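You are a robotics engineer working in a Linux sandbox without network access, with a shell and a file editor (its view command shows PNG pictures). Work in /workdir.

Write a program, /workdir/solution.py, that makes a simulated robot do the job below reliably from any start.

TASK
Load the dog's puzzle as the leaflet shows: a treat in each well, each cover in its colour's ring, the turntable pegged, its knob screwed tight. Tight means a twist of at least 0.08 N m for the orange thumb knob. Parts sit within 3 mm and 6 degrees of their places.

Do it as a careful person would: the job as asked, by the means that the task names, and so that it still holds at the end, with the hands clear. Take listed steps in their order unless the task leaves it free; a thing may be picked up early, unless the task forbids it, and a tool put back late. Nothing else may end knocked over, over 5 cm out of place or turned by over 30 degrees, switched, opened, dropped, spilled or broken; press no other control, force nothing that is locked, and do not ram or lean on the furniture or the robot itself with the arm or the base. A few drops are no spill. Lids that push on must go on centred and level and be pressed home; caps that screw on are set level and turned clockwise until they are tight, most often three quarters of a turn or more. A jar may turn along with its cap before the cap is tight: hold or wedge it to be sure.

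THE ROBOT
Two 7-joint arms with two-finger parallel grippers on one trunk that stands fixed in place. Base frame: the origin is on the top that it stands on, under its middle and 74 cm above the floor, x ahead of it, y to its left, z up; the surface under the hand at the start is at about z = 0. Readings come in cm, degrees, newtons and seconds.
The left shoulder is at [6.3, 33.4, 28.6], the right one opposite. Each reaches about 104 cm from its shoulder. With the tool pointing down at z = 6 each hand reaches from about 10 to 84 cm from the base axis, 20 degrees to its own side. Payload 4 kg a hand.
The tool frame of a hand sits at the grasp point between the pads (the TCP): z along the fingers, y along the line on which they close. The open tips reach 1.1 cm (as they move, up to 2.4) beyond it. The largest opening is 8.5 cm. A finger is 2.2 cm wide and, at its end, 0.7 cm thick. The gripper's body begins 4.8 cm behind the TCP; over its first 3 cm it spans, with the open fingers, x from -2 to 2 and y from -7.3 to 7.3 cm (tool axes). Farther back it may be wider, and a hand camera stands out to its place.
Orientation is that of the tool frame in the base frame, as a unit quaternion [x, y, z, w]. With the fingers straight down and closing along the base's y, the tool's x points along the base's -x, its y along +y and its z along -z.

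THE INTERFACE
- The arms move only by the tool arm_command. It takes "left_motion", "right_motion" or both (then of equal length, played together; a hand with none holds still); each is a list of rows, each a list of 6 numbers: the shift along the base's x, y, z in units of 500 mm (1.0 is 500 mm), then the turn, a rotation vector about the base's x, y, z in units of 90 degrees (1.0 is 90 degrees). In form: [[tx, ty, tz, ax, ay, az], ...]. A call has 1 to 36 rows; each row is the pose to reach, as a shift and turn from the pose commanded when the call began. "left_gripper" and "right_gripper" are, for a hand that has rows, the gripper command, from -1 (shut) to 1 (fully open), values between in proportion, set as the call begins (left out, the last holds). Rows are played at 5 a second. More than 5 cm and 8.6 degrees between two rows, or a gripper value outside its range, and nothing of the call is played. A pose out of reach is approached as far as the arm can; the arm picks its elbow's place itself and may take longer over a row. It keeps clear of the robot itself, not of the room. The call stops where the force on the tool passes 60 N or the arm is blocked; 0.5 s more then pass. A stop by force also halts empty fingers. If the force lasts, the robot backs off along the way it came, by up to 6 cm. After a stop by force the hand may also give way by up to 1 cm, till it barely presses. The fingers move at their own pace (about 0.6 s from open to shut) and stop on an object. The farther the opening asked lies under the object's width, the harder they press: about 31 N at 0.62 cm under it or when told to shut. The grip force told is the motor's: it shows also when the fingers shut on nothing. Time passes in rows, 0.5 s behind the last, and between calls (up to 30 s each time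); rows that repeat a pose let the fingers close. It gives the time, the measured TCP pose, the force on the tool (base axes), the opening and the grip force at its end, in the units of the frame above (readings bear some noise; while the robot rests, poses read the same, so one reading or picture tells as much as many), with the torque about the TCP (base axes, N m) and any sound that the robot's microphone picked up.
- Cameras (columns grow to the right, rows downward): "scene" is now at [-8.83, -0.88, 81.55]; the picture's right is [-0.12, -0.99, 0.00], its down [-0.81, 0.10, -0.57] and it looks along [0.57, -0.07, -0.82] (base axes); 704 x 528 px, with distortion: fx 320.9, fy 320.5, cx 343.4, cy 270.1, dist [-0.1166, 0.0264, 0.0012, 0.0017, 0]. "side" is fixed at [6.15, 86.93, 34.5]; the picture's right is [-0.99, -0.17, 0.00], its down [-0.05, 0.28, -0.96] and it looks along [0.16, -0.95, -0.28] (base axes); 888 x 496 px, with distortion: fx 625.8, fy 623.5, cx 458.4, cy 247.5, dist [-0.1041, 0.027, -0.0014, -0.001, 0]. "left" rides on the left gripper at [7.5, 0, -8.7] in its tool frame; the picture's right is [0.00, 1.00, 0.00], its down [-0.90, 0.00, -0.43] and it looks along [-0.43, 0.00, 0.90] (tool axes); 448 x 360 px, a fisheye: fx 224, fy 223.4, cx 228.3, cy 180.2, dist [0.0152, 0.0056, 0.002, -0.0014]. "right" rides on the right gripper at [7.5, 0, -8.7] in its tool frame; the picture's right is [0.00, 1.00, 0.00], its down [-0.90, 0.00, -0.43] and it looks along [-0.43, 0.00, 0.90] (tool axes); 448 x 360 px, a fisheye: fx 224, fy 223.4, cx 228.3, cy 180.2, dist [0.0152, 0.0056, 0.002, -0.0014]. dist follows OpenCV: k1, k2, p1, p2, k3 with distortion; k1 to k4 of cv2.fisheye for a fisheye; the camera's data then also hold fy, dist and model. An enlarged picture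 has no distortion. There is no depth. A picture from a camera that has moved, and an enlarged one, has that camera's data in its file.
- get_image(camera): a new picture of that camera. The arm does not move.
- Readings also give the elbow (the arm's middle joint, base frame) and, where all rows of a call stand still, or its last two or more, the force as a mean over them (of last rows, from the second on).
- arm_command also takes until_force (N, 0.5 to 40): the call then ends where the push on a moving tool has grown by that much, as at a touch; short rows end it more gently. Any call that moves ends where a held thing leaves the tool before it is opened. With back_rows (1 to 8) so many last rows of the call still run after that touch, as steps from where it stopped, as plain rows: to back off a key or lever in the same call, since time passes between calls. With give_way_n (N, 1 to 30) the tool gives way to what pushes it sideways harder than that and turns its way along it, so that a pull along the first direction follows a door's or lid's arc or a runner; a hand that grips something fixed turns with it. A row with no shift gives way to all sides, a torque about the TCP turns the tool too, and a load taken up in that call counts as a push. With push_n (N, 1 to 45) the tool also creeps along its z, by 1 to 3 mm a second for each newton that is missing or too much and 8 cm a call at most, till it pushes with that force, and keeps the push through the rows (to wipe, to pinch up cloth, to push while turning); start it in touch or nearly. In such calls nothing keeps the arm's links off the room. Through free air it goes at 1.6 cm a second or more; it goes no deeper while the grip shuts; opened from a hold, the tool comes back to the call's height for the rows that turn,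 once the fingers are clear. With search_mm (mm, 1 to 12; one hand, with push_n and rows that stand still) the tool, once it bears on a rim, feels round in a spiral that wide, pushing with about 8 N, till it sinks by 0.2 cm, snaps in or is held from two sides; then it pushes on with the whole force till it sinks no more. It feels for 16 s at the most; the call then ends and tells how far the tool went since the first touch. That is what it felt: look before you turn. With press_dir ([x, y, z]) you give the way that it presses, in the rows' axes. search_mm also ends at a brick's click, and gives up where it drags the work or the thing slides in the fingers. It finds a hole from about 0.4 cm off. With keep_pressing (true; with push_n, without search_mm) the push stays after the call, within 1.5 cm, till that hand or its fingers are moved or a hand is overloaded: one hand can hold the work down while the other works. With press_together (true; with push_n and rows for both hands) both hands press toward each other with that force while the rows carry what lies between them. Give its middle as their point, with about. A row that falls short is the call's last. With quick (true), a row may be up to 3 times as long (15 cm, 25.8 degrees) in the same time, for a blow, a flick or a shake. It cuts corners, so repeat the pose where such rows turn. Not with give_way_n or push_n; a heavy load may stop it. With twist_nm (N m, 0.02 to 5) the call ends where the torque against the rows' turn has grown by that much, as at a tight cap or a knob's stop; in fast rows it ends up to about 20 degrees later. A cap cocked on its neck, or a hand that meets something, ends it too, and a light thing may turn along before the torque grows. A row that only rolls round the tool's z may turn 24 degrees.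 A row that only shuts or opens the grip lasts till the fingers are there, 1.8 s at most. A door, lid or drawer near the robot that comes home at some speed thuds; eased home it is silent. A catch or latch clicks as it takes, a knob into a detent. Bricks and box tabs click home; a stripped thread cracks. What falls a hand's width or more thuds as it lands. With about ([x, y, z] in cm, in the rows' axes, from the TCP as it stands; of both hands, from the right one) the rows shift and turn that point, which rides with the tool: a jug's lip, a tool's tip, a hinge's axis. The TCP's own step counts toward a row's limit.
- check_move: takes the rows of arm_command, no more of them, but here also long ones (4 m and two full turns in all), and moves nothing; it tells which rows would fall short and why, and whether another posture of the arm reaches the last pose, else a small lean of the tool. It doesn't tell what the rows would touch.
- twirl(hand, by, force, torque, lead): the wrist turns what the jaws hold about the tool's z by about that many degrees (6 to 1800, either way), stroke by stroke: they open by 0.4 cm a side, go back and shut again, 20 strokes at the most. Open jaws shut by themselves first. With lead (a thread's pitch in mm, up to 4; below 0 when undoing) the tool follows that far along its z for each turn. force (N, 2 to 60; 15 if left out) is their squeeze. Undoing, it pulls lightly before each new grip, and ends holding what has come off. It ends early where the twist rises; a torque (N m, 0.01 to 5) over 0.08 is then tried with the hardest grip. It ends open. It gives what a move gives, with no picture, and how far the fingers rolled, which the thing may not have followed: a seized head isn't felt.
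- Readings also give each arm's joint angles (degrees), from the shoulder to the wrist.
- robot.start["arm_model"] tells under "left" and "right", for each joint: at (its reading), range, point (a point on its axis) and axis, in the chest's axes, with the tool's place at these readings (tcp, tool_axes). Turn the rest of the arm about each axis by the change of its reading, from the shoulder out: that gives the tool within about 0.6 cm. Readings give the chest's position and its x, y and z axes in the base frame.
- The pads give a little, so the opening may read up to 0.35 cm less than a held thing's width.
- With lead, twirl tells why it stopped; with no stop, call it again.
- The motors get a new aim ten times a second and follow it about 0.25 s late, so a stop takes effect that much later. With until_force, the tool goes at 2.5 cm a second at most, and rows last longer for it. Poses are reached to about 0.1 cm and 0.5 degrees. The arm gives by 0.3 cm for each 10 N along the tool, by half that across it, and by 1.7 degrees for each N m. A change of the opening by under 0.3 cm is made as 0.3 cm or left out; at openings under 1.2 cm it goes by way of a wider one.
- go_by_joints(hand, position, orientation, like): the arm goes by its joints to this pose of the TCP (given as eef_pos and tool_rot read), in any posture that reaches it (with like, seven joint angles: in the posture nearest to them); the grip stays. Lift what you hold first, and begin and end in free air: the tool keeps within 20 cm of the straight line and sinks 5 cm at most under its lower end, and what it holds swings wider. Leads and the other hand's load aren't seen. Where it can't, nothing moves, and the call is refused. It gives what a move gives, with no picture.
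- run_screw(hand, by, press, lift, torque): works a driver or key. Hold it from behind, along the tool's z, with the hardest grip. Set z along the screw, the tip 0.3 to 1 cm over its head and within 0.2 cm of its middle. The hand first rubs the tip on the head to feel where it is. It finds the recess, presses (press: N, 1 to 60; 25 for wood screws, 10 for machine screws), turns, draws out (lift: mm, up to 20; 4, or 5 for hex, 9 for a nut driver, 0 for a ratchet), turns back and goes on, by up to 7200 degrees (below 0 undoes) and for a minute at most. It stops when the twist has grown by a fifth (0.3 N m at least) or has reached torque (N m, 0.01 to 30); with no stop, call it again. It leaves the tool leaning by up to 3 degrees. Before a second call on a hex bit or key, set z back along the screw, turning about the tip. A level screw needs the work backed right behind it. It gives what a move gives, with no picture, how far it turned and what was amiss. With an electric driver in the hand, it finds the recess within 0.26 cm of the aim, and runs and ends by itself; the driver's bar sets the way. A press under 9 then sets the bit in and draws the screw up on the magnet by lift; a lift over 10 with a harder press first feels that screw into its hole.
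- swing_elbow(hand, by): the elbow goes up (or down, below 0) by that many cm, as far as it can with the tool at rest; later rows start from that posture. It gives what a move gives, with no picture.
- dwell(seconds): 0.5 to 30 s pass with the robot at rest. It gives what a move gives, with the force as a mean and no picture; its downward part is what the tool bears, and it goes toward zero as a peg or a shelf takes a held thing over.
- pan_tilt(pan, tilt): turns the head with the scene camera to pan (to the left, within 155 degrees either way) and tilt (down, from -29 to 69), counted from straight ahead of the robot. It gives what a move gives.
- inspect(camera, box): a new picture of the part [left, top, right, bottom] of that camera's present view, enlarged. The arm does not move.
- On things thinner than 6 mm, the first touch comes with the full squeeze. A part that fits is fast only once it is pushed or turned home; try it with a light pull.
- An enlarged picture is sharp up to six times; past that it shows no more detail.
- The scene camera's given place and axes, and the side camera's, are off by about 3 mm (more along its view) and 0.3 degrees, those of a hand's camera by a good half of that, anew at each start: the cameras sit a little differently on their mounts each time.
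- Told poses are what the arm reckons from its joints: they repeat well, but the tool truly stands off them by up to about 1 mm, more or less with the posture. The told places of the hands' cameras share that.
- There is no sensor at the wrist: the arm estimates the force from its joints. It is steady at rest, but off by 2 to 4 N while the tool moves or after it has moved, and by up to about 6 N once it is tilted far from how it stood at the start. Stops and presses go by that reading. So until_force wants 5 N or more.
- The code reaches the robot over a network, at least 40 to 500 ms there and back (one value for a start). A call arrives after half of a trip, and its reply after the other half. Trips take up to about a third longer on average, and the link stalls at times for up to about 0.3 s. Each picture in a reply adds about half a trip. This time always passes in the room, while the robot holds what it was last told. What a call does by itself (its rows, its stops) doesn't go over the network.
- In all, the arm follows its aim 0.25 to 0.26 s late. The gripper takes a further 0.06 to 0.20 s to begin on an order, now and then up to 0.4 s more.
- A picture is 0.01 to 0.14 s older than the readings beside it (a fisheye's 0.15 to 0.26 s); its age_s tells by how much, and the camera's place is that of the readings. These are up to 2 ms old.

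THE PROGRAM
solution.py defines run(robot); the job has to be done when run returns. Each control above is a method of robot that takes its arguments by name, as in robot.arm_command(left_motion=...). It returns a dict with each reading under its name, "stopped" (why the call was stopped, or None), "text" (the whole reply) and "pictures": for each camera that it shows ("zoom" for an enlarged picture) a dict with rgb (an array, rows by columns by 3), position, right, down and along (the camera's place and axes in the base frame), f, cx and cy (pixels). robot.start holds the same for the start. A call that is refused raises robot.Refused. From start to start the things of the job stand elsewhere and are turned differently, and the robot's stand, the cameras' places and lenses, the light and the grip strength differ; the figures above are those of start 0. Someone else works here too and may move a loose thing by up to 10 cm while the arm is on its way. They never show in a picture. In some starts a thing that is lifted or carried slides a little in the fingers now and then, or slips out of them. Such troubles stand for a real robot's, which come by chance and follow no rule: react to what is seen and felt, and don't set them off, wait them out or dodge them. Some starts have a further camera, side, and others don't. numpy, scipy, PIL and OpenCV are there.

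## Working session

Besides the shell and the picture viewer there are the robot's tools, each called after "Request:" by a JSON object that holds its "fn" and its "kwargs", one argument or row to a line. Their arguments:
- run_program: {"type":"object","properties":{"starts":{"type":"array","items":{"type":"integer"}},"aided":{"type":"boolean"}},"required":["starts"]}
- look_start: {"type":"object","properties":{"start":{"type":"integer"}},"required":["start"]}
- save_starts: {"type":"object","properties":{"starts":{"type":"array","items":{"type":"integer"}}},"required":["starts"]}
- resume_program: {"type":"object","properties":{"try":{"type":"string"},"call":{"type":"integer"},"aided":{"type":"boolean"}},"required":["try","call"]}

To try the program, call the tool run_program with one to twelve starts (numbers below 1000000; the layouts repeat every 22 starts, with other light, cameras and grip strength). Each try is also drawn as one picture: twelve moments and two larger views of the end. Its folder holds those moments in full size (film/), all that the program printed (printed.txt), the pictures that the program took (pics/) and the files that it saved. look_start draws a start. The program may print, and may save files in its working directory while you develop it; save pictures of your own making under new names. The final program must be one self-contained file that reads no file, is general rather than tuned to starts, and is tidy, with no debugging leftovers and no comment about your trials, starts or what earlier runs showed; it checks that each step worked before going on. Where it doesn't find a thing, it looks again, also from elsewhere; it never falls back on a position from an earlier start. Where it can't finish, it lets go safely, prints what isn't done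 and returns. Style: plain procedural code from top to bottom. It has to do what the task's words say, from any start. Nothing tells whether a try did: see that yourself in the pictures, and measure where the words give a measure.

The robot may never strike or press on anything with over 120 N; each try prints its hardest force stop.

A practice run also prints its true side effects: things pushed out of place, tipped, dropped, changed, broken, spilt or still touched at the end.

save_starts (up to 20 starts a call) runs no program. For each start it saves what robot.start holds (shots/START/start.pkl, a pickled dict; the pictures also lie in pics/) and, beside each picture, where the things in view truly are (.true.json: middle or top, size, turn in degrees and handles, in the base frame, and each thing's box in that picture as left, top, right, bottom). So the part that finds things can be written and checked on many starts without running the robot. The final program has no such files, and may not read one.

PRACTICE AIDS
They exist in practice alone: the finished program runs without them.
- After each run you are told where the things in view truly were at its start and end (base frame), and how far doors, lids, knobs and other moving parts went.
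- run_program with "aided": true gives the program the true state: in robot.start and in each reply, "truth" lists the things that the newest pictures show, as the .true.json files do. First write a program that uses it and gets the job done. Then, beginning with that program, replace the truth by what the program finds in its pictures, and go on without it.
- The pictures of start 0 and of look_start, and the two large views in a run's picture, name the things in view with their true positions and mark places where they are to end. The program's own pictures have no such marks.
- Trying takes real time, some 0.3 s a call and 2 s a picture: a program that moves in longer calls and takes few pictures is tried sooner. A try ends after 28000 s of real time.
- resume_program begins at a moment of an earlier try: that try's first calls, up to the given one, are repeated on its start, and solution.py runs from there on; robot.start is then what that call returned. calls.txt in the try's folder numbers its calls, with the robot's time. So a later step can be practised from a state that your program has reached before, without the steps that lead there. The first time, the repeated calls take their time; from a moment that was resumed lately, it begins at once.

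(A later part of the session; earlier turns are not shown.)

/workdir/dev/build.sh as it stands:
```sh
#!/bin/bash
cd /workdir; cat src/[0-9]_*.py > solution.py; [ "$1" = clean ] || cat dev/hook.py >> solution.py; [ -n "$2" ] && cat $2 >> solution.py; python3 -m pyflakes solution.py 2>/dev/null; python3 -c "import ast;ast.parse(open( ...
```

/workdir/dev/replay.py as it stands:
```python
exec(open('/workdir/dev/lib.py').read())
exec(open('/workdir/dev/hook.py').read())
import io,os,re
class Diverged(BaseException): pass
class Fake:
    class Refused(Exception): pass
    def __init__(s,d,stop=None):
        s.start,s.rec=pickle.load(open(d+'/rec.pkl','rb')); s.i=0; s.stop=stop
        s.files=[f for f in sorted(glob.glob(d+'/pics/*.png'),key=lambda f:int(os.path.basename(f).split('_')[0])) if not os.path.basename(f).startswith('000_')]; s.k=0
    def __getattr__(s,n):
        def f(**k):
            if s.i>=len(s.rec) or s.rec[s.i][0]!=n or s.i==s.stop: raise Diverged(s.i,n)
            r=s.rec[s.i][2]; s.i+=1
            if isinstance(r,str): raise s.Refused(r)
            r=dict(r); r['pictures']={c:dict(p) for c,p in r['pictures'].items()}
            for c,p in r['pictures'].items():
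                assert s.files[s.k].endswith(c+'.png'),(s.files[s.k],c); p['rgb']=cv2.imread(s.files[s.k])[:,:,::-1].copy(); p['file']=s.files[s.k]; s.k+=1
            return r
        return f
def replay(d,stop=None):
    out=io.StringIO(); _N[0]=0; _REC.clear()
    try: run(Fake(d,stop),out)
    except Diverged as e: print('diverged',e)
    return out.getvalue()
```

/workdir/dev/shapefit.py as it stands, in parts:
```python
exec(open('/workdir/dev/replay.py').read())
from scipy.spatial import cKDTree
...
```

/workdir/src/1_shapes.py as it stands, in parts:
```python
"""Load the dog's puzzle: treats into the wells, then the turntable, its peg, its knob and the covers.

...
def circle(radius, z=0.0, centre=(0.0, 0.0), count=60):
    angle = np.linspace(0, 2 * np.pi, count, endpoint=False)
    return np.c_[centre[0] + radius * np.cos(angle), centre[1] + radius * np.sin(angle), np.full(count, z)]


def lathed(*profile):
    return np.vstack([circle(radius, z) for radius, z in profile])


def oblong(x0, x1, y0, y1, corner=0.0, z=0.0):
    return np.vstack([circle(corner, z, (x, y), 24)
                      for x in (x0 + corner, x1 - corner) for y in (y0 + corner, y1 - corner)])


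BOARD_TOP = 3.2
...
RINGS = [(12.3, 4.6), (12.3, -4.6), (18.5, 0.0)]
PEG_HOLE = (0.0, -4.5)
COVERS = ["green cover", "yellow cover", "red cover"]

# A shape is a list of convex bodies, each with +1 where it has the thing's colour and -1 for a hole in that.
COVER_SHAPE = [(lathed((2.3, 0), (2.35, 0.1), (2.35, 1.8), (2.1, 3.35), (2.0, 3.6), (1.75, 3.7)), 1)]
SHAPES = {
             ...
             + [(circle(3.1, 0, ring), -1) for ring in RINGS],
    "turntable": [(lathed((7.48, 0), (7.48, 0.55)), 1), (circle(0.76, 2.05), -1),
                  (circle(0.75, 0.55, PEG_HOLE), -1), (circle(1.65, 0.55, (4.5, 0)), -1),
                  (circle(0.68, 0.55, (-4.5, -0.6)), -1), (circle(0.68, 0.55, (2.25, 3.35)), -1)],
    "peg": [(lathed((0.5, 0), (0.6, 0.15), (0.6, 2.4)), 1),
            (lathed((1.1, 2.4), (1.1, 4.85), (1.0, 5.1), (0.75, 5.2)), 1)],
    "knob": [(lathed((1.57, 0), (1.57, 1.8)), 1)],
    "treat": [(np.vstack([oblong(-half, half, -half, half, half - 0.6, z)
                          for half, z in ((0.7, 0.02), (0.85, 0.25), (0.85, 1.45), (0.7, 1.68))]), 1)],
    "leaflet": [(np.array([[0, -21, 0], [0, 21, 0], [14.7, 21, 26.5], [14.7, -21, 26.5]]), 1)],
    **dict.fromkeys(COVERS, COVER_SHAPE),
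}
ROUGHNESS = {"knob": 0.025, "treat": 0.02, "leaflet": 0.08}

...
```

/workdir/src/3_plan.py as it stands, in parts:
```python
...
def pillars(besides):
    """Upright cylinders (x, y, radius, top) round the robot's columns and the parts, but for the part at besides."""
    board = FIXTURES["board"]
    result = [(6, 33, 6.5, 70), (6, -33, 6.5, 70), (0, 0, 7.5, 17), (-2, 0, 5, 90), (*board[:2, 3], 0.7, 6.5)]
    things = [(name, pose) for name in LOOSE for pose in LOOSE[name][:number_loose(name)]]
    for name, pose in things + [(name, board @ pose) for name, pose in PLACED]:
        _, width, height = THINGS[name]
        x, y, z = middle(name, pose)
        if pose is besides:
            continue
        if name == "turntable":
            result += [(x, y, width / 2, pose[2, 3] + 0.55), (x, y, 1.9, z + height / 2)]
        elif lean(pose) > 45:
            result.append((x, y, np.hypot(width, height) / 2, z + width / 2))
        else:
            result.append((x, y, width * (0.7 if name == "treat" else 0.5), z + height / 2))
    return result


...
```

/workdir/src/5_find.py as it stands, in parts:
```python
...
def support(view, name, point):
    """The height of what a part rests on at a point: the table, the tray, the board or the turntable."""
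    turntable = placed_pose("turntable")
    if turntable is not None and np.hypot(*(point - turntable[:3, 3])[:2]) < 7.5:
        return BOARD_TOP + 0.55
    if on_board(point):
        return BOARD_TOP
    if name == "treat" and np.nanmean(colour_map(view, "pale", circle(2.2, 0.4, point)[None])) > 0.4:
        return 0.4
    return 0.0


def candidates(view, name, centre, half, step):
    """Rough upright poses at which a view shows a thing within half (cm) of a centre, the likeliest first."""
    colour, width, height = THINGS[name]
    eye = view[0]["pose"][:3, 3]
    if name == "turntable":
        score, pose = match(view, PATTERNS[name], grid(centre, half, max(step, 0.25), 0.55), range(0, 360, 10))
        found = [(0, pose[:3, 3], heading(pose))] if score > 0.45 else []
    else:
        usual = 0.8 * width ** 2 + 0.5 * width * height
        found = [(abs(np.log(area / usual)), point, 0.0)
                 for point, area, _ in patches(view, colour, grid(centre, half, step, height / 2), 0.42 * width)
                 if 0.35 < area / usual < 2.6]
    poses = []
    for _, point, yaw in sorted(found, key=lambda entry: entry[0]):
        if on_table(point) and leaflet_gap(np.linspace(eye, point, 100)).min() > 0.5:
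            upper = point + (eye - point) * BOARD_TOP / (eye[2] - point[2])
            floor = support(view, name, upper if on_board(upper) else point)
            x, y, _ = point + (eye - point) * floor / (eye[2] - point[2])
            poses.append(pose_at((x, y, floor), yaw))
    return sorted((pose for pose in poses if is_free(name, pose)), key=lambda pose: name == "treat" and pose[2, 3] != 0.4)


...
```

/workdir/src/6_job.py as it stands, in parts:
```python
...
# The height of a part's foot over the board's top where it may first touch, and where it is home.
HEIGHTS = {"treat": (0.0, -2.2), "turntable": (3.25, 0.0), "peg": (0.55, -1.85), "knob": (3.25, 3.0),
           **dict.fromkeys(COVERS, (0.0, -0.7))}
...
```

View /tmp/v.png

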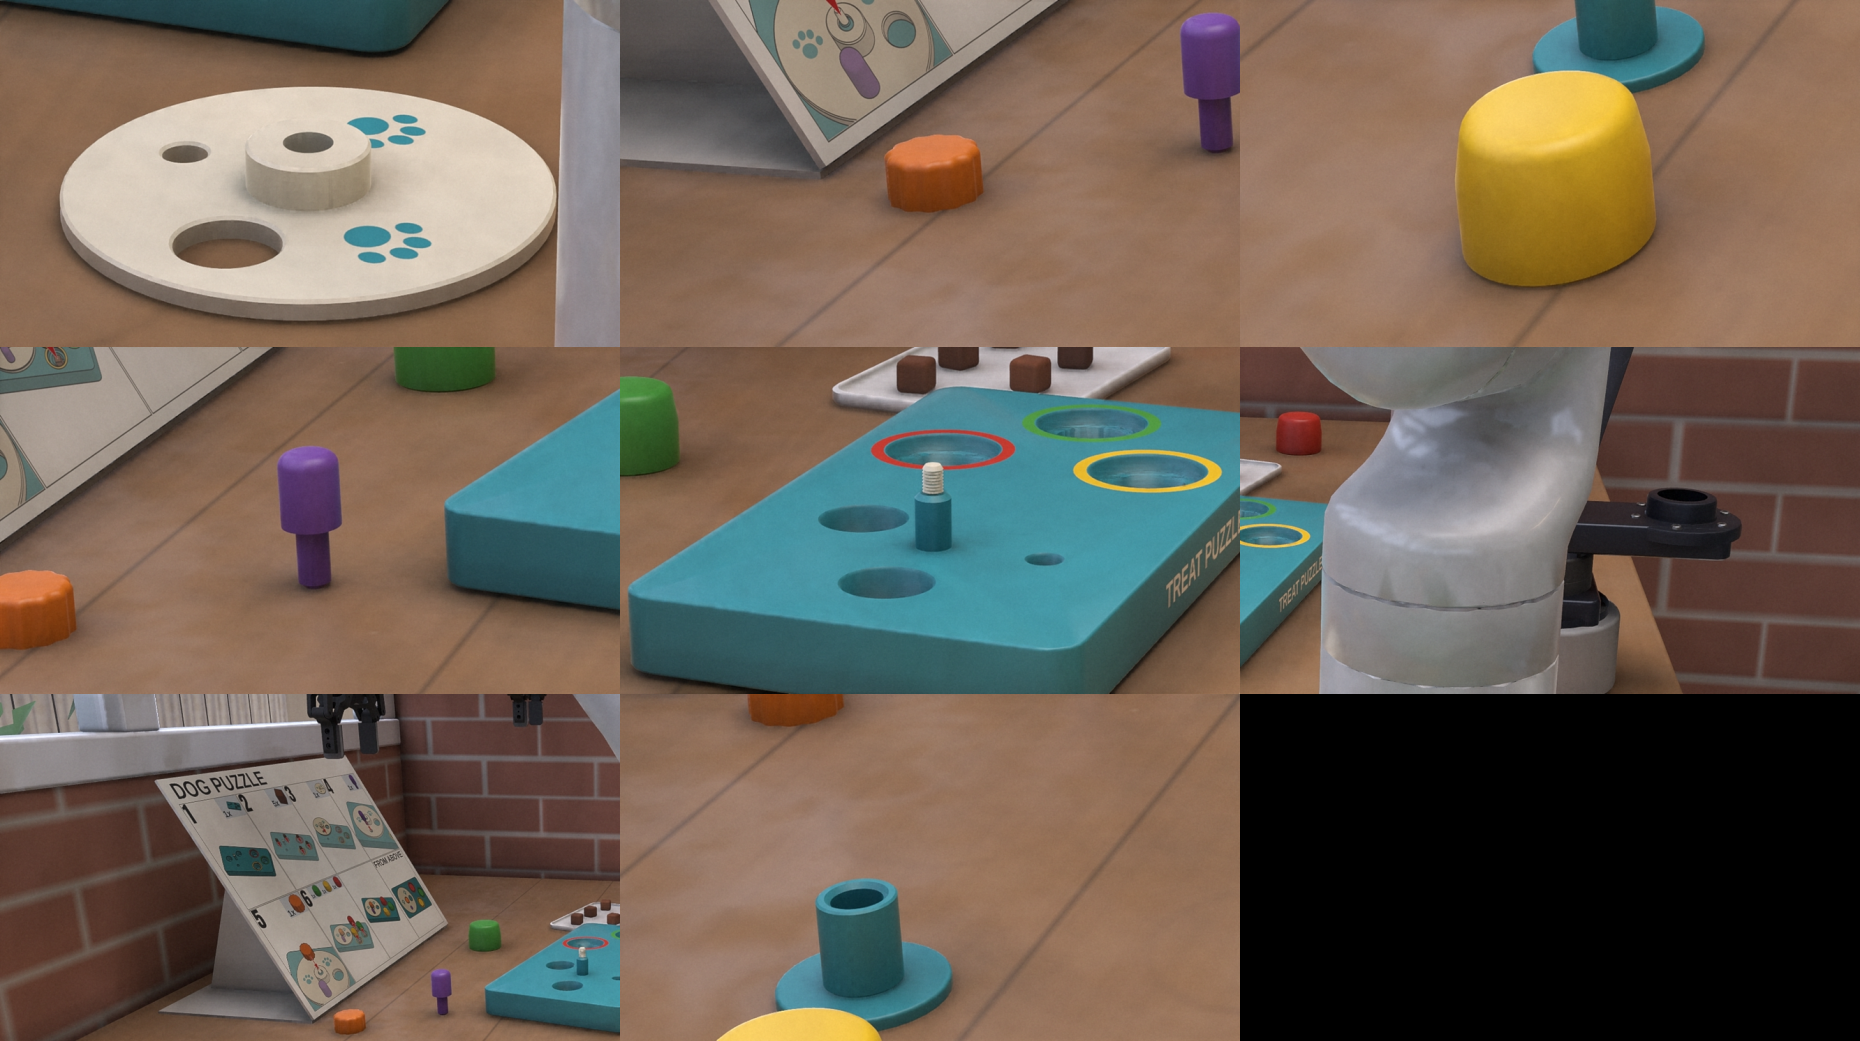

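```bash
cd /workdir && python3 - <<'E'
import re
def sub(f,a,b,n=1):
    s=open(f).read(); assert s.count(a)>=1,(f,a); 
    if n==1: assert s.count(a)==1,(f,a,s.count(a))
    open(f,'w').write(s.replace(a,b))
f='src/1_shapes.py'
sub(f,'''PEG_HOLE = (0.0, -4.5)
''','''PEG_HOLE = (0.0, -4.5)
DISC_TOP = 0.67     # of the turntable, over its foot
''')
sub(f,"lathed((2.3, 0), (2.35, 0.1), (2.35, 1.8), (2.1, 3.35), (2.0, 3.6), (1.75, 3.7))","lathed((2.31, 0), (2.35, 0.3), (2.35, 1.8), (2.12, 3.35), (1.97, 3.6), (1.75, 3.7))")
sub(f,'''    "turntable": [(lathed((7.48, 0), (7.48, 0.55)), 1), (circle(0.76, 2.05), -1),
                  (circle(0.75, 0.55, PEG_HOLE), -1), (circle(1.65, 0.55, (4.5, 0)), -1),
                  (circle(0.68, 0.55, (-4.5, -0.6)), -1), (circle(0.68, 0.55, (2.25, 3.35)), -1)],
    "peg": [(lathed((0.5, 0), (0.6, 0.15), (0.6, 2.4)), 1),
            (lathed((1.1, 2.4), (1.1, 4.85), (1.0, 5.1), (0.75, 5.2)), 1)],
    "knob": [(lathed((1.57, 0), (1.57, 1.8)), 1)],
    "treat": [(np.vstack([oblong(-half, half, -half, half, half - 0.6, z)
                          for half, z in ((0.7, 0.02), (0.85, 0.25), (0.85, 1.45), (0.7, 1.68))]), 1)],
''','''    "turntable": [(lathed((7.5, 0), (7.5, 0.6), (7.42, DISC_TOP)), 1), (circle(0.76, 2.05), -1),
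                  (circle(0.71, DISC_TOP, PEG_HOLE), -1), (circle(1.6, DISC_TOP, (4.5, 0)), -1),
                  (circle(0.68, DISC_TOP, (-4.5, -0.58)), -1), (circle(0.68, DISC_TOP, (2.26, 3.35)), -1)],
    "peg": [(lathed((0.5, 0), (0.6, 0.19), (0.6, 2.4)), 1),
            (lathed((1.1, 2.4), (1.1, 4.82), (0.97, 5.05), (0.74, 5.2)), 1)],
    "knob": [(lathed((1.6, 0), (1.6, 1.6), (1.4, 1.78)), 1)],
    "treat": [(np.vstack([oblong(-half, half, -half, half, half - 0.55, z)
                          for half, z in ((0.7, 0.02), (0.85, 0.25), (0.85, 1.45), (0.7, 1.68))]), 1)],
''')
sub(f,'"knob": 0.025','"knob": 0.035')
sub('src/3_plan.py','pose[2, 3] + 0.55)','pose[2, 3] + DISC_TOP)')
sub('src/5_find.py','return BOARD_TOP + 0.55','return BOARD_TOP + DISC_TOP')
sub('src/5_find.py','max(step, 0.25), 0.55)','max(step, 0.25), DISC_TOP)')
sub('src/6_job.py','"peg": (0.55, -1.85)','"peg": (DISC_TOP, -1.7)')
E
dev/build.sh; python3 - <<'E'
exec(open('/workdir/dev/replay.py').read())
for s in (0,3,18):
    t=replay(f'/workdir/runs/010_start{s}')
    L=[l for l in t.split('\n') if ('sight' in l or 'held' in l or 'SEATED' in l) ]
    print(s,len(t.split('\n')))
    print('\n'.join(l[:170] for l in L if 'knob' in l or 'peg' in l or 'turntable' in l))
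E
```

```text
1147 solution.py
sim 89.6 real 3 calls 63
diverged (63, 'dwell')
0 73

sim 171.3 real 5 calls 140
diverged (140, 'arm_command')
3 167

sim 85.1 real 3 calls 57
diverged (57, 'dwell')
18 64
```

Request:
{"fn": "run_program", "kwargs": {
  "starts": [1,4,5,6,7,8,9,10,11,13,14,15],
  "aided": true
}}

```text
start 1: the program ran to its end; ended at 744 s after 477 calls; force stops 0; side effects: none; picture: runs/011_start1/film.png
truly, at the start (base frame, cm): puzzle board middle [24.3, 20.3, 3.2], turned 97.0 degrees; dog treat middle [19.5, -3.1, 1.3], turned -58.0 degrees; dog treat middle [21.8, -7.8, 1.3], turned -78.0 degrees; dog treat middle [23.7, -12.7, 1.3], turned -46.0 degrees; dog treat middle [15.8, -7.5, 1.3], turned -71.0 degrees; dog treat middle [17.9, -12.5, 1.3], turned -52.0 degrees; red puzzle cover middle [28.0, -23.5, 1.9], turned -2.0 degrees; yellow puzzle cover middle [49.0, 45.7, 1.9], turned 82.0 degrees; green puzzle cover middle [27.4, -30.3, 1.9], turned 90.0 degrees; puzzle turntable middle [18.5, 53.7, 1.0], turned 117.0 degrees; locking peg middle [41.4, 50.9, 2.6], turned -88.0 degrees; orange thumb knob middle [46.2, 38.6, 0.9], turned -16.0 degrees; peg stand middle [37.0, 57.5, 1.5], turned -90.0 degrees; leaflet middle [52.3, 4.2, 13.3], turned -74.0 degrees; treat tray middle [19.3, -8.9, 0.4], turned -66.0 degrees
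truly, at the end (base frame, cm): puzzle board middle [24.3, 20.3, 3.2], turned 97.0 degrees; dog treat middle [19.0, 25.2, 1.9], turned -52.0 degrees; dog treat middle [22.9, 31.9, 1.9], turned -67.0 degrees; dog treat middle [25.8, 9.1, 1.9], turned -20.0 degrees; dog treat middle [21.0, 15.3, 1.9], turned -68.0 degrees; dog treat middle [28.1, 26.3, 1.9], turned -38.0 degrees; red puzzle cover middle [28.0, -23.5, 1.9], turned -2.0 degrees; yellow puzzle cover middle [49.0, 45.7, 1.9], turned 82.0 degrees; green puzzle cover middle [27.4, -30.3, 1.9], turned 90.0 degrees; puzzle turntable middle [18.5, 53.7, 1.0], turned 117.0 degrees; locking peg middle [41.4, 50.9, 2.6], turned -88.0 degrees; orange thumb knob middle [46.2, 38.6, 0.9], turned -16.0 degrees
Stopped: the turntable could not be brought to its place. Not done: turntable, peg, knob, green cover, yellow cover, red cover.
sim 743.4 real 789 calls 477

start 4: the program ran to its end; ended at 832 s after 416 calls; force stops 0; side effects: none; picture: runs/011_start4/film.png
truly, at the start (base frame, cm): puzzle board middle [31.4, 2.4, 3.2], turned 6.0 degrees; dog treat middle [26.5, -19.5, 1.3], turned -92.0 degrees; dog treat middle [25.7, -24.6, 1.3], turned -112.0 degrees; dog treat middle [24.6, -29.7, 1.3], turned -80.0 degrees; dog treat middle [20.9, -21.0, 1.3], turned -105.0 degrees; dog treat middle [19.9, -26.3, 1.3], turned -86.0 degrees; red puzzle cover middle [45.5, -24.8, 1.9], turned 43.0 degrees; yellow puzzle cover middle [45.9, 24.5, 1.9], turned -65.0 degrees; green puzzle cover middle [48.3, -36.3, 1.9], turned 4.0 degrees; puzzle turntable middle [29.2, 27.9, 1.0], turned -108.0 degrees; locking peg middle [34.4, 42.0, 2.6], turned -67.0 degrees; orange thumb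 knob middle [48.5, 35.7, 0.9], turned -58.0 degrees; leaflet middle [63.4, 7.4, 13.3], turned -89.0 degrees; treat tray middle [23.0, -24.1, 0.4], turned -100.0 degrees
truly, at the end (base frame, cm): puzzle board middle [31.4, 2.4, 3.2], turned 6.0 degrees; dog treat middle [43.1, 3.6, 1.9], turned -67.0 degrees; dog treat middle [36.3, 7.5, 1.9], turned -84.0 degrees; dog treat middle [26.4, 5.7, 1.9], turned -69.0 degrees; dog treat middle [20.0, 1.3, 1.9], turned -133.0 degrees; dog treat middle [37.2, -1.5, 1.9], turned -55.0 degrees; red puzzle cover middle [36.4, 7.6, 4.4], turned 79.0 degrees; yellow puzzle cover middle [37.3, -1.6, 4.4], turned -74.0 degrees; green puzzle cover middle [43.0, 3.6, 4.4], turned 54.0 degrees; puzzle turntable middle [24.6, 1.8, 4.2], turned 6.0 degrees; locking peg middle [25.0, -2.7, 4.1], turned -168.0 degrees; orange thumb knob middle [24.6, 1.8, 6.3], turned -21.0 degrees
Done: the puzzle is loaded.
sim 832.2 real 1215 calls 416

start 5: the program ran to its end; ended at 810 s after 426 calls; force stops 0; side effects: none; picture: runs/011_start5/film.png
truly, at the start (base frame, cm): puzzle board middle [26.1, 8.9, 3.2], turned 111.0 degrees; dog treat middle [27.3, -17.3, 1.3], turned -64.0 degrees; dog treat middle [29.0, -22.2, 1.3], turned -84.0 degrees; dog treat middle [30.3, -27.2, 1.3], turned -52.0 degrees; dog treat middle [23.1, -21.3, 1.3], turned -77.0 degrees; dog treat middle [24.6, -26.4, 1.3], turned -58.0 degrees; red puzzle cover middle [42.9, -28.2, 1.9], turned 153.0 degrees; yellow puzzle cover middle [42.2, 32.2, 1.9], turned -175.0 degrees; green puzzle cover middle [46.2, -1.6, 1.9], turned -150.0 degrees; puzzle turntable middle [21.1, 36.8, 1.0], turned -93.0 degrees; locking peg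 middle [54.5, 32.2, 2.6], turned 168.0 degrees; orange thumb knob middle [43.8, 5.8, 0.9], turned 5.0 degrees; leaflet middle [61.6, 5.1, 13.3], turned -92.0 degrees; treat tray middle [26.4, -23.0, 0.4], turned -72.0 degrees; peg stand middle [37.0, 47.5, 1.5], turned -90.0 degrees
truly, at the end (base frame, cm): puzzle board middle [26.1, 8.9, 3.2], turned 111.0 degrees; dog treat middle [21.8, 19.9, 1.9], turned -24.0 degrees; dog treat middle [19.8, 12.4, 1.9], turned -71.0 degrees; dog treat middle [30.1, -1.7, 1.9], turned -36.0 degrees; dog treat middle [24.1, 3.2, 1.9], turned -57.0 degrees; dog treat middle [28.5, 15.7, 1.9], turned -23.0 degrees; red puzzle cover middle [19.8, 12.5, 4.4], turned -141.0 degrees; yellow puzzle cover middle [28.4, 15.7, 4.4], turned 144.0 degrees; green puzzle cover middle [22.0, 19.9, 4.4], turned -113.0 degrees; puzzle turntable middle [28.6, 2.6, 4.2], turned 111.0 degrees; locking peg middle [32.7, 4.1, 4.1], turned 128.0 degrees; orange thumb knob middle [28.5, 2.6, 6.3], turned -17.0 degrees
Done: the puzzle is loaded.
sim 809.8 real 1112 calls 426

start 6: the program ran to its end; ended at 697 s after 430 calls; force stops 0; side effects: none; picture: runs/011_start6/film.png
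truly, at the start (base frame, cm): puzzle board middle [28.0, -15.0, 3.2], turned -85.0 degrees; dog treat middle [27.9, -42.5, 1.3], turned -108.0 degrees; dog treat middle [25.8, -47.3, 1.3], turned -128.0 degrees; dog treat middle [23.3, -51.8, 1.3], turned -96.0 degrees; dog treat middle [22.1, -42.5, 1.3], turned -121.0 degrees; dog treat middle [19.7, -47.3, 1.3], turned -102.0 degrees; red puzzle cover middle [38.6, -58.4, 1.9], turned 133.0 degrees; yellow puzzle cover middle [51.0, 19.1, 1.9], turned -174.0 degrees; green puzzle cover middle [45.5, -32.7, 1.9], turned 138.0 degrees; puzzle turntable middle [15.1, 15.8, 1.0], turned -117.0 degrees; locking peg middle [46.8, -10.6, 2.6], turned 4.0 degrees; orange thumb knob middle [46.2, 33.5, 0.9], turned 139.0 degrees; leaflet middle [62.9, -13.5, 13.3], turned -90.0 degrees; treat tray middle [23.3, -46.1, 0.4], turned -116.0 degrees; peg stand middle [37.0, 27.5, 1.5], turned -90.0 degrees
truly, at the end (base frame, cm): puzzle board middle [28.0, -15.0, 3.2], turned -85.0 degrees; dog treat middle [24.0, -20.7, 1.9], turned -40.0 degrees; dog treat middle [29.1, -26.5, 1.9], turned -70.0 degrees; dog treat middle [31.4, -10.1, 1.9], turned -9.0 degrees; dog treat middle [26.9, -3.7, 1.9], turned -98.0 degrees; dog treat middle [33.1, -20.0, 1.9], turned -25.0 degrees; red puzzle cover middle [33.2, -20.0, 4.4], turned -162.0 degrees; yellow puzzle cover middle [24.0, -20.9, 4.4], turned 131.0 degrees; green puzzle cover middle [29.1, -26.6, 4.4], turned 158.0 degrees; puzzle turntable middle [27.4, -8.1, 4.2], turned -85.0 degrees; locking peg middle [22.9, -8.6, 4.1], turned 39.0 degrees; orange thumb knob middle [27.4, -8.2, 6.3], turned 101.0 degrees
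Done: the puzzle is loaded.
sim 697.0 real 1093 calls 430

start 7: the program ran to its end; ended at 555 s after 405 calls; force stops 12, the hardest at 76 N; side effects: none; picture: runs/011_start7/film.png
truly, at the start (base frame, cm): puzzle board middle [25.3, 6.2, 3.2], turned -153.0 degrees; dog treat middle [26.3, -16.3, 1.3], turned -83.0 degrees; dog treat middle [26.4, -21.5, 1.3], turned -103.0 degrees; dog treat middle [26.0, -26.7, 1.3], turned -71.0 degrees; dog treat middle [21.0, -18.7, 1.3], turned -96.0 degrees; dog treat middle [20.8, -24.1, 1.3], turned -77.0 degrees; red puzzle cover middle [41.3, -13.2, 1.9], turned -79.0 degrees; yellow puzzle cover middle [42.5, 30.1, 1.9], turned 35.0 degrees; green puzzle cover middle [48.7, -8.4, 1.9], turned -82.0 degrees; puzzle turntable middle [28.4, 31.3, 1.0], turned -173.0 degrees; locking peg middle [63.1, 38.2, 2.6], turned 37.0 degrees; orange thumb knob middle [29.7, 43.9, 0.9], turned 107.0 degrees; leaflet middle [63.6, 4.7, 13.3], turned -92.0 degrees; treat tray middle [23.6, -21.4, 0.4], turned -91.0 degrees; peg stand middle [37.0, 47.5, 1.5], turned -90.0 degrees
truly, at the end (base frame, cm): puzzle board middle [25.3, 6.2, 3.2], turned -153.0 degrees; dog treat middle [18.3, 7.7, 1.9], turned -92.0 degrees; dog treat middle [22.4, -0.4, 1.9], turned -94.0 degrees; dog treat middle [35.4, 11.5, 1.9], turned -19.0 degrees; dog treat middle [31.1, 4.8, 1.9], turned -64.0 degrees; dog treat middle [15.0, 0.8, 1.9], turned -61.0 degrees; red puzzle cover middle [41.3, -13.2, 1.9], turned -79.0 degrees; yellow puzzle cover middle [42.5, 30.1, 1.9], turned 35.0 degrees; green puzzle cover middle [48.7, -8.4, 1.9], turned -82.0 degrees; puzzle turntable middle [31.3, 9.3, 4.2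], turned -152.0 degrees; locking peg middle [29.2, 13.3, 4.1], turned -26.0 degrees; orange thumb knob middle [34.5, 9.2, 5.5], turned 114.0 degrees
Stopped: the knob could not be brought to its place. Not done: knob, green cover, yellow cover, red cover.
sim 554.5 real 730 calls 405

start 8: the program ran to its end; ended at 738 s after 455 calls; force stops 0; side effects: none; picture: runs/011_start8/film.png
truly, at the start (base frame, cm): puzzle board middle [19.1, 3.3, 3.2], turned -107.0 degrees; dog treat middle [26.0, -21.0, 1.3], turned -65.0 degrees; dog treat middle [27.7, -25.9, 1.3], turned -85.0 degrees; dog treat middle [28.9, -31.0, 1.3], turned -53.0 degrees; dog treat middle [21.7, -24.9, 1.3], turned -78.0 degrees; dog treat middle [23.2, -30.1, 1.3], turned -59.0 degrees; red puzzle cover middle [47.3, -22.4, 1.9], turned 131.0 degrees; yellow puzzle cover middle [42.0, -3.6, 1.9], turned 23.0 degrees; green puzzle cover middle [42.8, -12.3, 1.9], turned 58.0 degrees; puzzle turntable middle [22.4, 35.6, 1.0], turned 150.0 degrees; locking peg middle [55.0, 30.7, 2.6], turned -100.0 degrees; orange thumb knob middle [49.5, 27.7, 0.9], turned -39.0 degrees; leaflet middle [63.5, 1.2, 13.3], turned -90.0 degrees; peg stand middle [37.0, 42.5, 1.5], turned -90.0 degrees; treat tray middle [25.0, -26.7, 0.4], turned -73.0 degrees
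truly, at the end (base frame, cm): puzzle board middle [19.1, 3.4, 3.2], turned -107.0 degrees; dog treat middle [15.6, -7.9, 1.9], turned -77.0 degrees; dog treat middle [22.0, -3.2, 1.9], turned -80.0 degrees; dog treat middle [23.9, 6.6, 1.9], turned -32.0 degrees; dog treat middle [22.4, 14.3, 1.9], turned -76.0 degrees; dog treat middle [13.3, -0.5, 1.9], turned -92.0 degrees; red puzzle cover middle [21.9, -3.2, 4.4], turned 129.0 degrees; yellow puzzle cover middle [13.2, -0.6, 4.4], turned 69.0 degrees; green puzzle cover middle [15.7, -7.8, 4.4], turned 26.0 degrees; puzzle turntable middle [21.1, 10.0, 4.2], turned -106.0 degrees; locking peg middle [16.7, 11.2, 4.1], turned -163.0 degrees; orange thumb knob middle [21.1, 9.9, 6.3], turned -68.0 degrees
Done: the puzzle is loaded.
sim 737.5 real 1131 calls 455

start 9: the program ran to its end; ended at 926 s after 490 calls; force stops 0; side effects: none; picture: runs/011_start9/film.png
truly, at the start (base frame, cm): puzzle board middle [20.4, -6.0, 3.2], turned -89.0 degrees; dog treat middle [27.7, -31.4, 1.3], turned -111.0 degrees; dog treat middle [25.3, -36.1, 1.3], turned -131.0 degrees; dog treat middle [22.6, -40.5, 1.3], turned -99.0 degrees; dog treat middle [21.9, -31.1, 1.3], turned -124.0 degrees; dog treat middle [19.2, -35.8, 1.3], turned -105.0 degrees; red puzzle cover middle [37.7, -39.9, 1.9], turned -159.0 degrees; yellow puzzle cover middle [41.4, -6.4, 1.9], turned -149.0 degrees; green puzzle cover middle [37.2, -18.9, 1.9], turned -158.0 degrees; puzzle turntable middle [24.9, 22.6, 1.0], turned 82.0 degrees; locking peg middle [17.8, 40.8, 2.6], turned 61.0 degrees; orange thumb knob middle [36.8, 23.0, 0.9], turned 3.0 degrees; leaflet middle [57.8, -4.8, 13.3], turned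 -85.0 degrees
truly, at the end (base frame, cm): puzzle board middle [20.4, -6.0, 3.2], turned -89.0 degrees; dog treat middle [20.7, -17.8, 1.9], turned -118.0 degrees; dog treat middle [20.2, 5.2, 1.9], turned -134.0 degrees; dog treat middle [15.9, -11.6, 1.9], turned -89.0 degrees; dog treat middle [24.2, -1.4, 1.9], turned -104.0 degrees; dog treat middle [25.2, -11.4, 1.9], turned -104.0 degrees; red puzzle cover middle [25.2, -11.3, 4.4], turned -98.0 degrees; yellow puzzle cover middle [16.0, -11.6, 4.4], turned -178.0 degrees; green puzzle cover middle [20.6, -17.7, 4.4], turned -172.0 degrees; puzzle turntable middle [20.3, 0.9, 4.2], turned -88.0 degrees; locking peg middle [15.8, 0.7, 4.1], turned 77.0 degrees; orange thumb knob middle [20.3, 0.8, 6.3], turned 140.0 degrees
Done: the puzzle is loaded.
sim 925.9 real 1267 calls 490

start 10: the program ran to its end; ended at 699 s after 426 calls; force stops 0; side effects: none; picture: runs/011_start10/film.png
truly, at the start (base frame, cm): puzzle board middle [26.8, -10.2, 3.2], turned -102.0 degrees; dog treat middle [30.7, -36.2, 1.3], turned -79.0 degrees; dog treat middle [31.2, -41.4, 1.3], turned -99.0 degrees; dog treat middle [31.1, -46.6, 1.3], turned -67.0 degrees; dog treat middle [25.6, -39.0, 1.3], turned -92.0 degrees; dog treat middle [25.8, -44.4, 1.3], turned -73.0 degrees; red puzzle cover middle [15.6, -40.3, 1.9], turned 29.0 degrees; yellow puzzle cover middle [44.9, -10.2, 1.9], turned 118.0 degrees; green puzzle cover middle [51.0, -31.2, 1.9], turned -160.0 degrees; puzzle turntable middle [19.6, 17.5, 1.0], turned -87.0 degrees; locking peg middle [44.3, 34.3, 2.6], turned 126.0 degrees; orange thumb knob middle [40.6, 14.7, 0.9], turned -172.0 degrees; leaflet middle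 [64.7, -5.6, 13.3], turned -90.0 degrees; treat tray middle [28.4, -41.5, 0.4], turned -87.0 degrees
truly, at the end (base frame, cm): puzzle board middle [26.8, -10.2, 3.2], turned -102.0 degrees; dog treat middle [21.1, -14.6, 1.9], turned -27.0 degrees; dog treat middle [30.1, -16.4, 1.9], turned -42.0 degrees; dog treat middle [31.4, -6.2, 1.9], turned 17.0 degrees; dog treat middle [24.4, -21.6, 1.9], turned -87.0 degrees; dog treat middle [29.0, 0.9, 1.9], turned 3.0 degrees; red puzzle cover middle [30.2, -16.4, 4.4], turned 107.0 degrees; yellow puzzle cover middle [21.2, -14.7, 4.4], turned 91.0 degrees; green puzzle cover middle [24.4, -21.6, 4.4], turned -174.0 degrees; puzzle turntable middle [28.2, -3.5, 4.2], turned -102.0 degrees; locking peg middle [23.8, -2.6, 4.1], turned 69.0 degrees; orange thumb knob middle [28.2, -3.5, 6.3], turned 163.0 degrees
Done: the puzzle is loaded.
sim 698.7 real 1046 calls 426

start 11: the program ran to its end; ended at 344 s after 327 calls; force stops 0; side effects: none; picture: runs/011_start11/film.png
truly, at the start (base frame, cm): puzzle board middle [32.9, 10.5, 3.2], turned 173.0 degrees; dog treat middle [29.6, -5.4, 1.3], turned -76.0 degrees; dog treat middle [30.3, -10.6, 1.3], turned -96.0 degrees; dog treat middle [30.6, -15.8, 1.3], turned -64.0 degrees; dog treat middle [24.7, -8.4, 1.3], turned -89.0 degrees; dog treat middle [25.1, -13.8, 1.3], turned -70.0 degrees; red puzzle cover middle [49.3, -13.9, 1.9], turned -99.0 degrees; yellow puzzle cover middle [20.4, 26.9, 1.9], turned 27.0 degrees; green puzzle cover middle [46.3, -24.8, 1.9], turned -152.0 degrees; puzzle turntable middle [21.5, 51.1, 1.0], turned 134.0 degrees; locking peg middle [38.9, 45.9, 2.6], turned 81.0 degrees; orange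 thumb knob middle [56.1, 48.5, 0.9], turned -115.0 degrees; leaflet middle [61.1, 19.3, 13.3], turned -90.0 degrees; treat tray middle [27.6, -10.9, 0.4], turned -84.0 degrees; peg stand middle [37.0, 57.5, 1.5], turned -90.0 degrees
truly, at the end (base frame, cm): puzzle board middle [32.9, 10.5, 3.2], turned 173.0 degrees; dog treat middle [21.2, 11.9, 1.9], turned -84.0 degrees; dog treat middle [36.9, 6.1, 1.9], turned -81.0 degrees; dog treat middle [44.0, 9.2, 1.9], turned -35.0 degrees; dog treat middle [28.0, 15.6, 1.9], turned -68.0 degrees; dog treat middle [27.0, 6.6, 1.9], turned -50.0 degrees; red puzzle cover middle [49.3, -13.9, 1.9], turned -99.0 degrees; yellow puzzle cover middle [20.4, 26.9, 1.9], turned 27.0 degrees; green puzzle cover middle [46.3, -24.8, 1.9], turned -152.0 degrees; puzzle turntable middle [21.5, 51.1, 1.0], turned 134.0 degrees; locking peg middle [38.9, 45.9, 2.6], turned 81.0 degrees; orange thumb knob middle [56.1, 48.5, 0.9], turned -115.0 degrees
Stopped: the turntable could not be brought to its place. Not done: turntable, peg, knob, green cover, yellow cover, red cover.
sim 343.7 real 502 calls 327

start 13: the program ran to its end; ended at 662 s after 435 calls; force stops 0; side effects: none; picture: runs/011_start13/film.png
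truly, at the start (base frame, cm): puzzle board middle [27.7, -16.1, 3.2], turned -88.0 degrees; dog treat middle [30.0, -39.6, 1.3], turned -85.0 degrees; dog treat middle [29.9, -44.9, 1.3], turned -105.0 degrees; dog treat middle [29.3, -50.0, 1.3], turned -73.0 degrees; dog treat middle [24.7, -41.9, 1.3], turned -98.0 degrees; dog treat middle [24.3, -47.3, 1.3], turned -79.0 degrees; red puzzle cover middle [43.4, -38.7, 1.9], turned -103.0 degrees; yellow puzzle cover middle [54.3, 18.0, 1.9], turned -48.0 degrees; puzzle turntable middle [17.0, 12.6, 1.0], turned -93.0 degrees; locking peg middle [36.0, 4.7, 2.6], turned 16.0 degrees; orange thumb knob middle [43.8, -1.2, 0.9], turned -149.0 degrees; leaflet middle [61.2, -14.0, 13.3], turned -86.0 degrees; treat tray middle [27.1, -44.7, 0.4], turned -93.0 degrees
truly, at the end (base frame, cm): puzzle board middle [27.6, -16.1, 3.2], turned -87.0 degrees; dog treat middle [32.6, -21.4, 1.9], turned -57.0 degrees; dog treat middle [31.1, -11.3, 1.9], turned 36.0 degrees; dog treat middle [28.2, -27.7, 1.9], turned -60.0 degrees; dog treat middle [27.0, -4.8, 1.9], turned 17.0 degrees; red puzzle cover middle [32.4, -21.4, 4.4], turned -69.0 degrees; yellow puzzle cover middle [23.3, -21.8, 4.4], turned -106.0 degrees; green puzzle cover middle [28.1, -27.7, 4.4], turned 137.0 degrees; puzzle turntable middle [27.4, -9.3, 4.2], turned -87.0 degrees; locking peg middle [22.9, -9.5, 4.1], turned 32.0 degrees; orange thumb knob middle [27.3, -9.3, 6.3], turned -144.0 degrees
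Done: the puzzle is loaded.
sim 661.9 real 1043 calls 435

start 14: the program ran to its end; ended at 878 s after 469 calls; force stops 0; side effects: none; picture: runs/011_start14/film.png
truly, at the start (base frame, cm): puzzle board middle [25.5, -13.6, 3.2], turned -78.0 degrees; dog treat middle [29.2, -37.6, 1.3], turned -87.0 degrees; dog treat middle [29.0, -42.8, 1.3], turned -107.0 degrees; dog treat middle [28.2, -48.0, 1.3], turned -75.0 degrees; dog treat middle [23.8, -39.7, 1.3], turned -100.0 degrees; dog treat middle [23.3, -45.0, 1.3], turned -81.0 degrees; red puzzle cover middle [49.3, -43.9, 1.9], turned 140.0 degrees; yellow puzzle cover middle [41.7, 11.9, 1.9], turned -104.0 degrees; green puzzle cover middle [42.7, -16.5, 1.9], turned -55.0 degrees; puzzle turntable middle [19.4, 15.2, 1.0], turned 168.0 degrees; locking peg middle [40.2, 21.6, 2.6], turned 165.0 degrees; orange thumb knob middle [41.9, -2.6, 0.9], turned 1.0 degrees; leaflet middle [62.8, -7.6, 13.3], turned -87.0 degrees; treat tray middle [26.2, -42.6, 0.4], turned -95.0 degrees
truly, at the end (base frame, cm): puzzle board middle [25.5, -13.6, 3.2], turned -77.0 degrees; dog treat middle [22.3, -20.0, 1.9], turned -92.0 degrees; dog treat middle [28.3, -8.3, 1.9], turned -47.0 degrees; dog treat middle [31.2, -18.0, 1.9], turned -4.0 degrees; dog treat middle [28.1, -25.1, 1.9], turned -91.0 degrees; dog treat middle [23.1, -2.5, 1.9], turned 10.0 degrees; red puzzle cover middle [31.2, -18.0, 4.4], turned -178.0 degrees; yellow puzzle cover middle [22.3, -20.0, 4.4], turned -151.0 degrees; green puzzle cover middle [28.1, -25.1, 4.4], turned -73.0 degrees; puzzle turntable middle [24.0, -7.0, 4.2], turned -77.0 degrees; locking peg middle [19.7, -8.0, 4.1],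 turned 172.0 degrees; orange thumb knob middle [24.0, -7.0, 6.3], turned 87.0 degrees
Done: the puzzle is loaded.
sim 878.3 real 1254 calls 469

start 15: the program ran to its end; ended at 768 s after 435 calls; force stops 0; side effects: none; picture: runs/011_start15/film.png
truly, at the start (base frame, cm): puzzle board middle [26.7, -7.8, 3.2], turned 9.0 degrees; dog treat middle [26.8, -27.5, 1.3], turned -97.0 degrees; dog treat middle [25.6, -32.5, 1.3], turned -117.0 degrees; dog treat middle [23.9, -37.4, 1.3], turned -85.0 degrees; dog treat middle [21.1, -28.5, 1.3], turned -110.0 degrees; dog treat middle [19.6, -33.7, 1.3], turned -91.0 degrees; red puzzle cover middle [36.5, -25.5, 1.9], turned 80.0 degrees; yellow puzzle cover middle [36.1, 10.4, 1.9], turned -2.0 degrees; green puzzle cover middle [48.4, -25.0, 1.9], turned 108.0 degrees; puzzle turntable middle [23.2, 18.7, 1.0], turned -173.0 degrees; locking peg middle [51.7, 35.0, 2.6], turned 77.0 degrees; orange thumb knob middle [48.4, 43.1, 0.9], turned -3.0 degrees; leaflet middle [57.8, 3.3, 13.3], turned -87.0 degrees; treat tray middle [22.9, -31.8, 0.4], turned -105.0 degrees
truly, at the end (base frame, cm): puzzle board middle [26.8, -7.8, 3.2], turned 9.0 degrees; dog treat middle [38.3, -5.9, 1.9], turned -80.0 degrees; dog treat middle [15.7, -9.7, 1.9], turned -126.0 degrees; dog treat middle [31.4, -2.5, 1.9], turned -65.0 degrees; dog treat middle [32.9, -11.4, 1.9], turned -96.0 degrees; dog treat middle [21.7, -4.6, 1.9], turned -66.0 degrees; red puzzle cover middle [31.5, -2.3, 4.4], turned 120.0 degrees; yellow puzzle cover middle [32.9, -11.4, 4.4], turned -23.0 degrees; green puzzle cover middle [38.3, -5.8, 4.4], turned 133.0 degrees; puzzle turntable middle [20.0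, -8.8, 4.2], turned 9.0 degrees; locking peg middle [20.8, -13.3, 4.1], turned -5.0 degrees; orange thumb knob middle [20.0, -8.9, 6.3], turned -67.0 degrees
Done: the puzzle is loaded.
sim 767.6 real 1093 calls 435
```

```bash
cd /workdir; for s in 1 11; do echo == $s; grep -n "install  turntable" runs/011_start$s/log.txt; awk '/install  turntable/{f=1} f' runs/011_start$s/log.txt | grep -v "      \." | head -24 | cut -c1-200; done
```

```text
== 1
314:258  411.2 >> install  turntable [0 0]
258  411.2 >> install  turntable [0 0]
258  411.2 >> pick  left turntable <12.40 44.00 0.00 y-150.0 l0.0> <12.82 44.73 3.28 y60.0 l32.0>
266  427.1    fit turntable 1 <2.98 32.80 0.00 y138.3 l0.0> share 0.06
266  427.1    fit turntable 1 <3.52 33.85 1.09 y130.5 l3.7> share 0.08
266  427.1 sight turntable None 
266  427.1 picked None
268  431.8 >> search  turntable
279  445.4    fit board 3 <25.24 13.38 3.20 y97.6 l0.0> share 0.82
279  445.4 survey corner <76.00 -43.00 0.00 y-0.0 l0.0>
279  445.4 survey table [89.5, 120.0]
279  445.4 survey leaflet <43.59 1.60 0.00 y15.9 l0.0>
279  445.4 survey board <25.24 13.38 3.20 y97.6 l0.0>
279  445.4 survey turntable [<12.00 44.00 0.00 y-150.0 l0.0>]
279  445.4 survey peg [<41.90 51.38 0.00 y-0.0 l0.0>]
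279  445.4 survey knob [<45.99 38.31 0.00 y-0.0 l0.0>]
279  445.4 survey green cover [<27.59 -30.42 0.00 y-0.0 l0.0>]
279  445.4 survey yellow cover [<48.92 45.61 0.00 y-0.0 l0.0>]
279  445.4 survey red cover [<28.16 -23.65 0.00 y-0.0 l0.0>]
279  445.4 survey stand [<36.06 56.28 0.00 y-0.0 l0.0>]
279  445.4 survey treat []
279  445.4 >> pick  left turntable <12.00 44.00 0.00 y-150.0 l0.0> <12.42 44.73 3.28 y60.0 l32.0>
285  455.7    fit turntable 1 <2.90 32.52 0.00 y137.1 l0.0> share 0.06
285  455.7    fit turntable 1 <3.53 34.36 1.66 y117.8 l7.0> share 0.08
285  455.7 sight turntable None 
== 11
248:200  228.8 >> install  turntable [0 0]
200  228.8 >> install  turntable [0 0]
200  228.8 >> pick  left turntable <15.20 68.80 0.00 y180.0 l0.0> <15.20 68.80 3.15 y60.0 l0.0>
206  240.1 sight turntable None 
206  240.1 picked None
208  242.8 >> search  turntable
219  253.2    fit board 3 <39.86 9.67 3.20 y173.3 l0.0> share 0.70
219  253.2 survey corner <75.79 -43.29 0.00 y-0.4 l0.0>
219  253.2 survey table [85.2, 119.46]
219  253.2 survey leaflet <52.13 19.37 0.00 y-0.4 l0.0>
219  253.2 survey board <39.86 9.67 3.20 y173.3 l0.0>
219  253.2 survey turntable [<1.60 31.60 0.00 y-80.0 l0.0>]
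219  253.2 survey peg [<39.87 46.42 0.00 y-0.0 l0.0>]
219  253.2 survey knob [<56.51 48.47 0.00 y-0.0 l0.0> <71.93 -38.95 0.00 y-0.0 l0.0> <72.00 -10.59 0.00 y-0.0 l0.0>]
219  253.2 survey green cover [<46.27 -24.72 0.00 y-0.0 l0.0>]
219  253.2 survey yellow cover [<20.62 26.77 0.00 y-0.0 l0.0>]
219  253.2 survey red cover [<49.33 -13.88 0.00 y-0.0 l0.0>]
219  253.2 survey stand [<36.56 56.47 0.00 y-0.0 l0.0>]
219  253.2 survey treat []
219  253.2 >> plan_relay turntable <1.60 31.60 0.00 y-80.0 l0.0> <39.86 9.67 3.20 y173.3 l0.0>
219  253.2 relay [inf None]
219  253.2 >> search  turntable
228  260.9    fit board 3 <39.86 9.67 3.20 y173.3 l0.0> share 0.70
228  260.9 survey corner <75.79 -43.29 0.00 y-0.4 l0.0>
228  260.9 survey table [85.2, 119.46]
```

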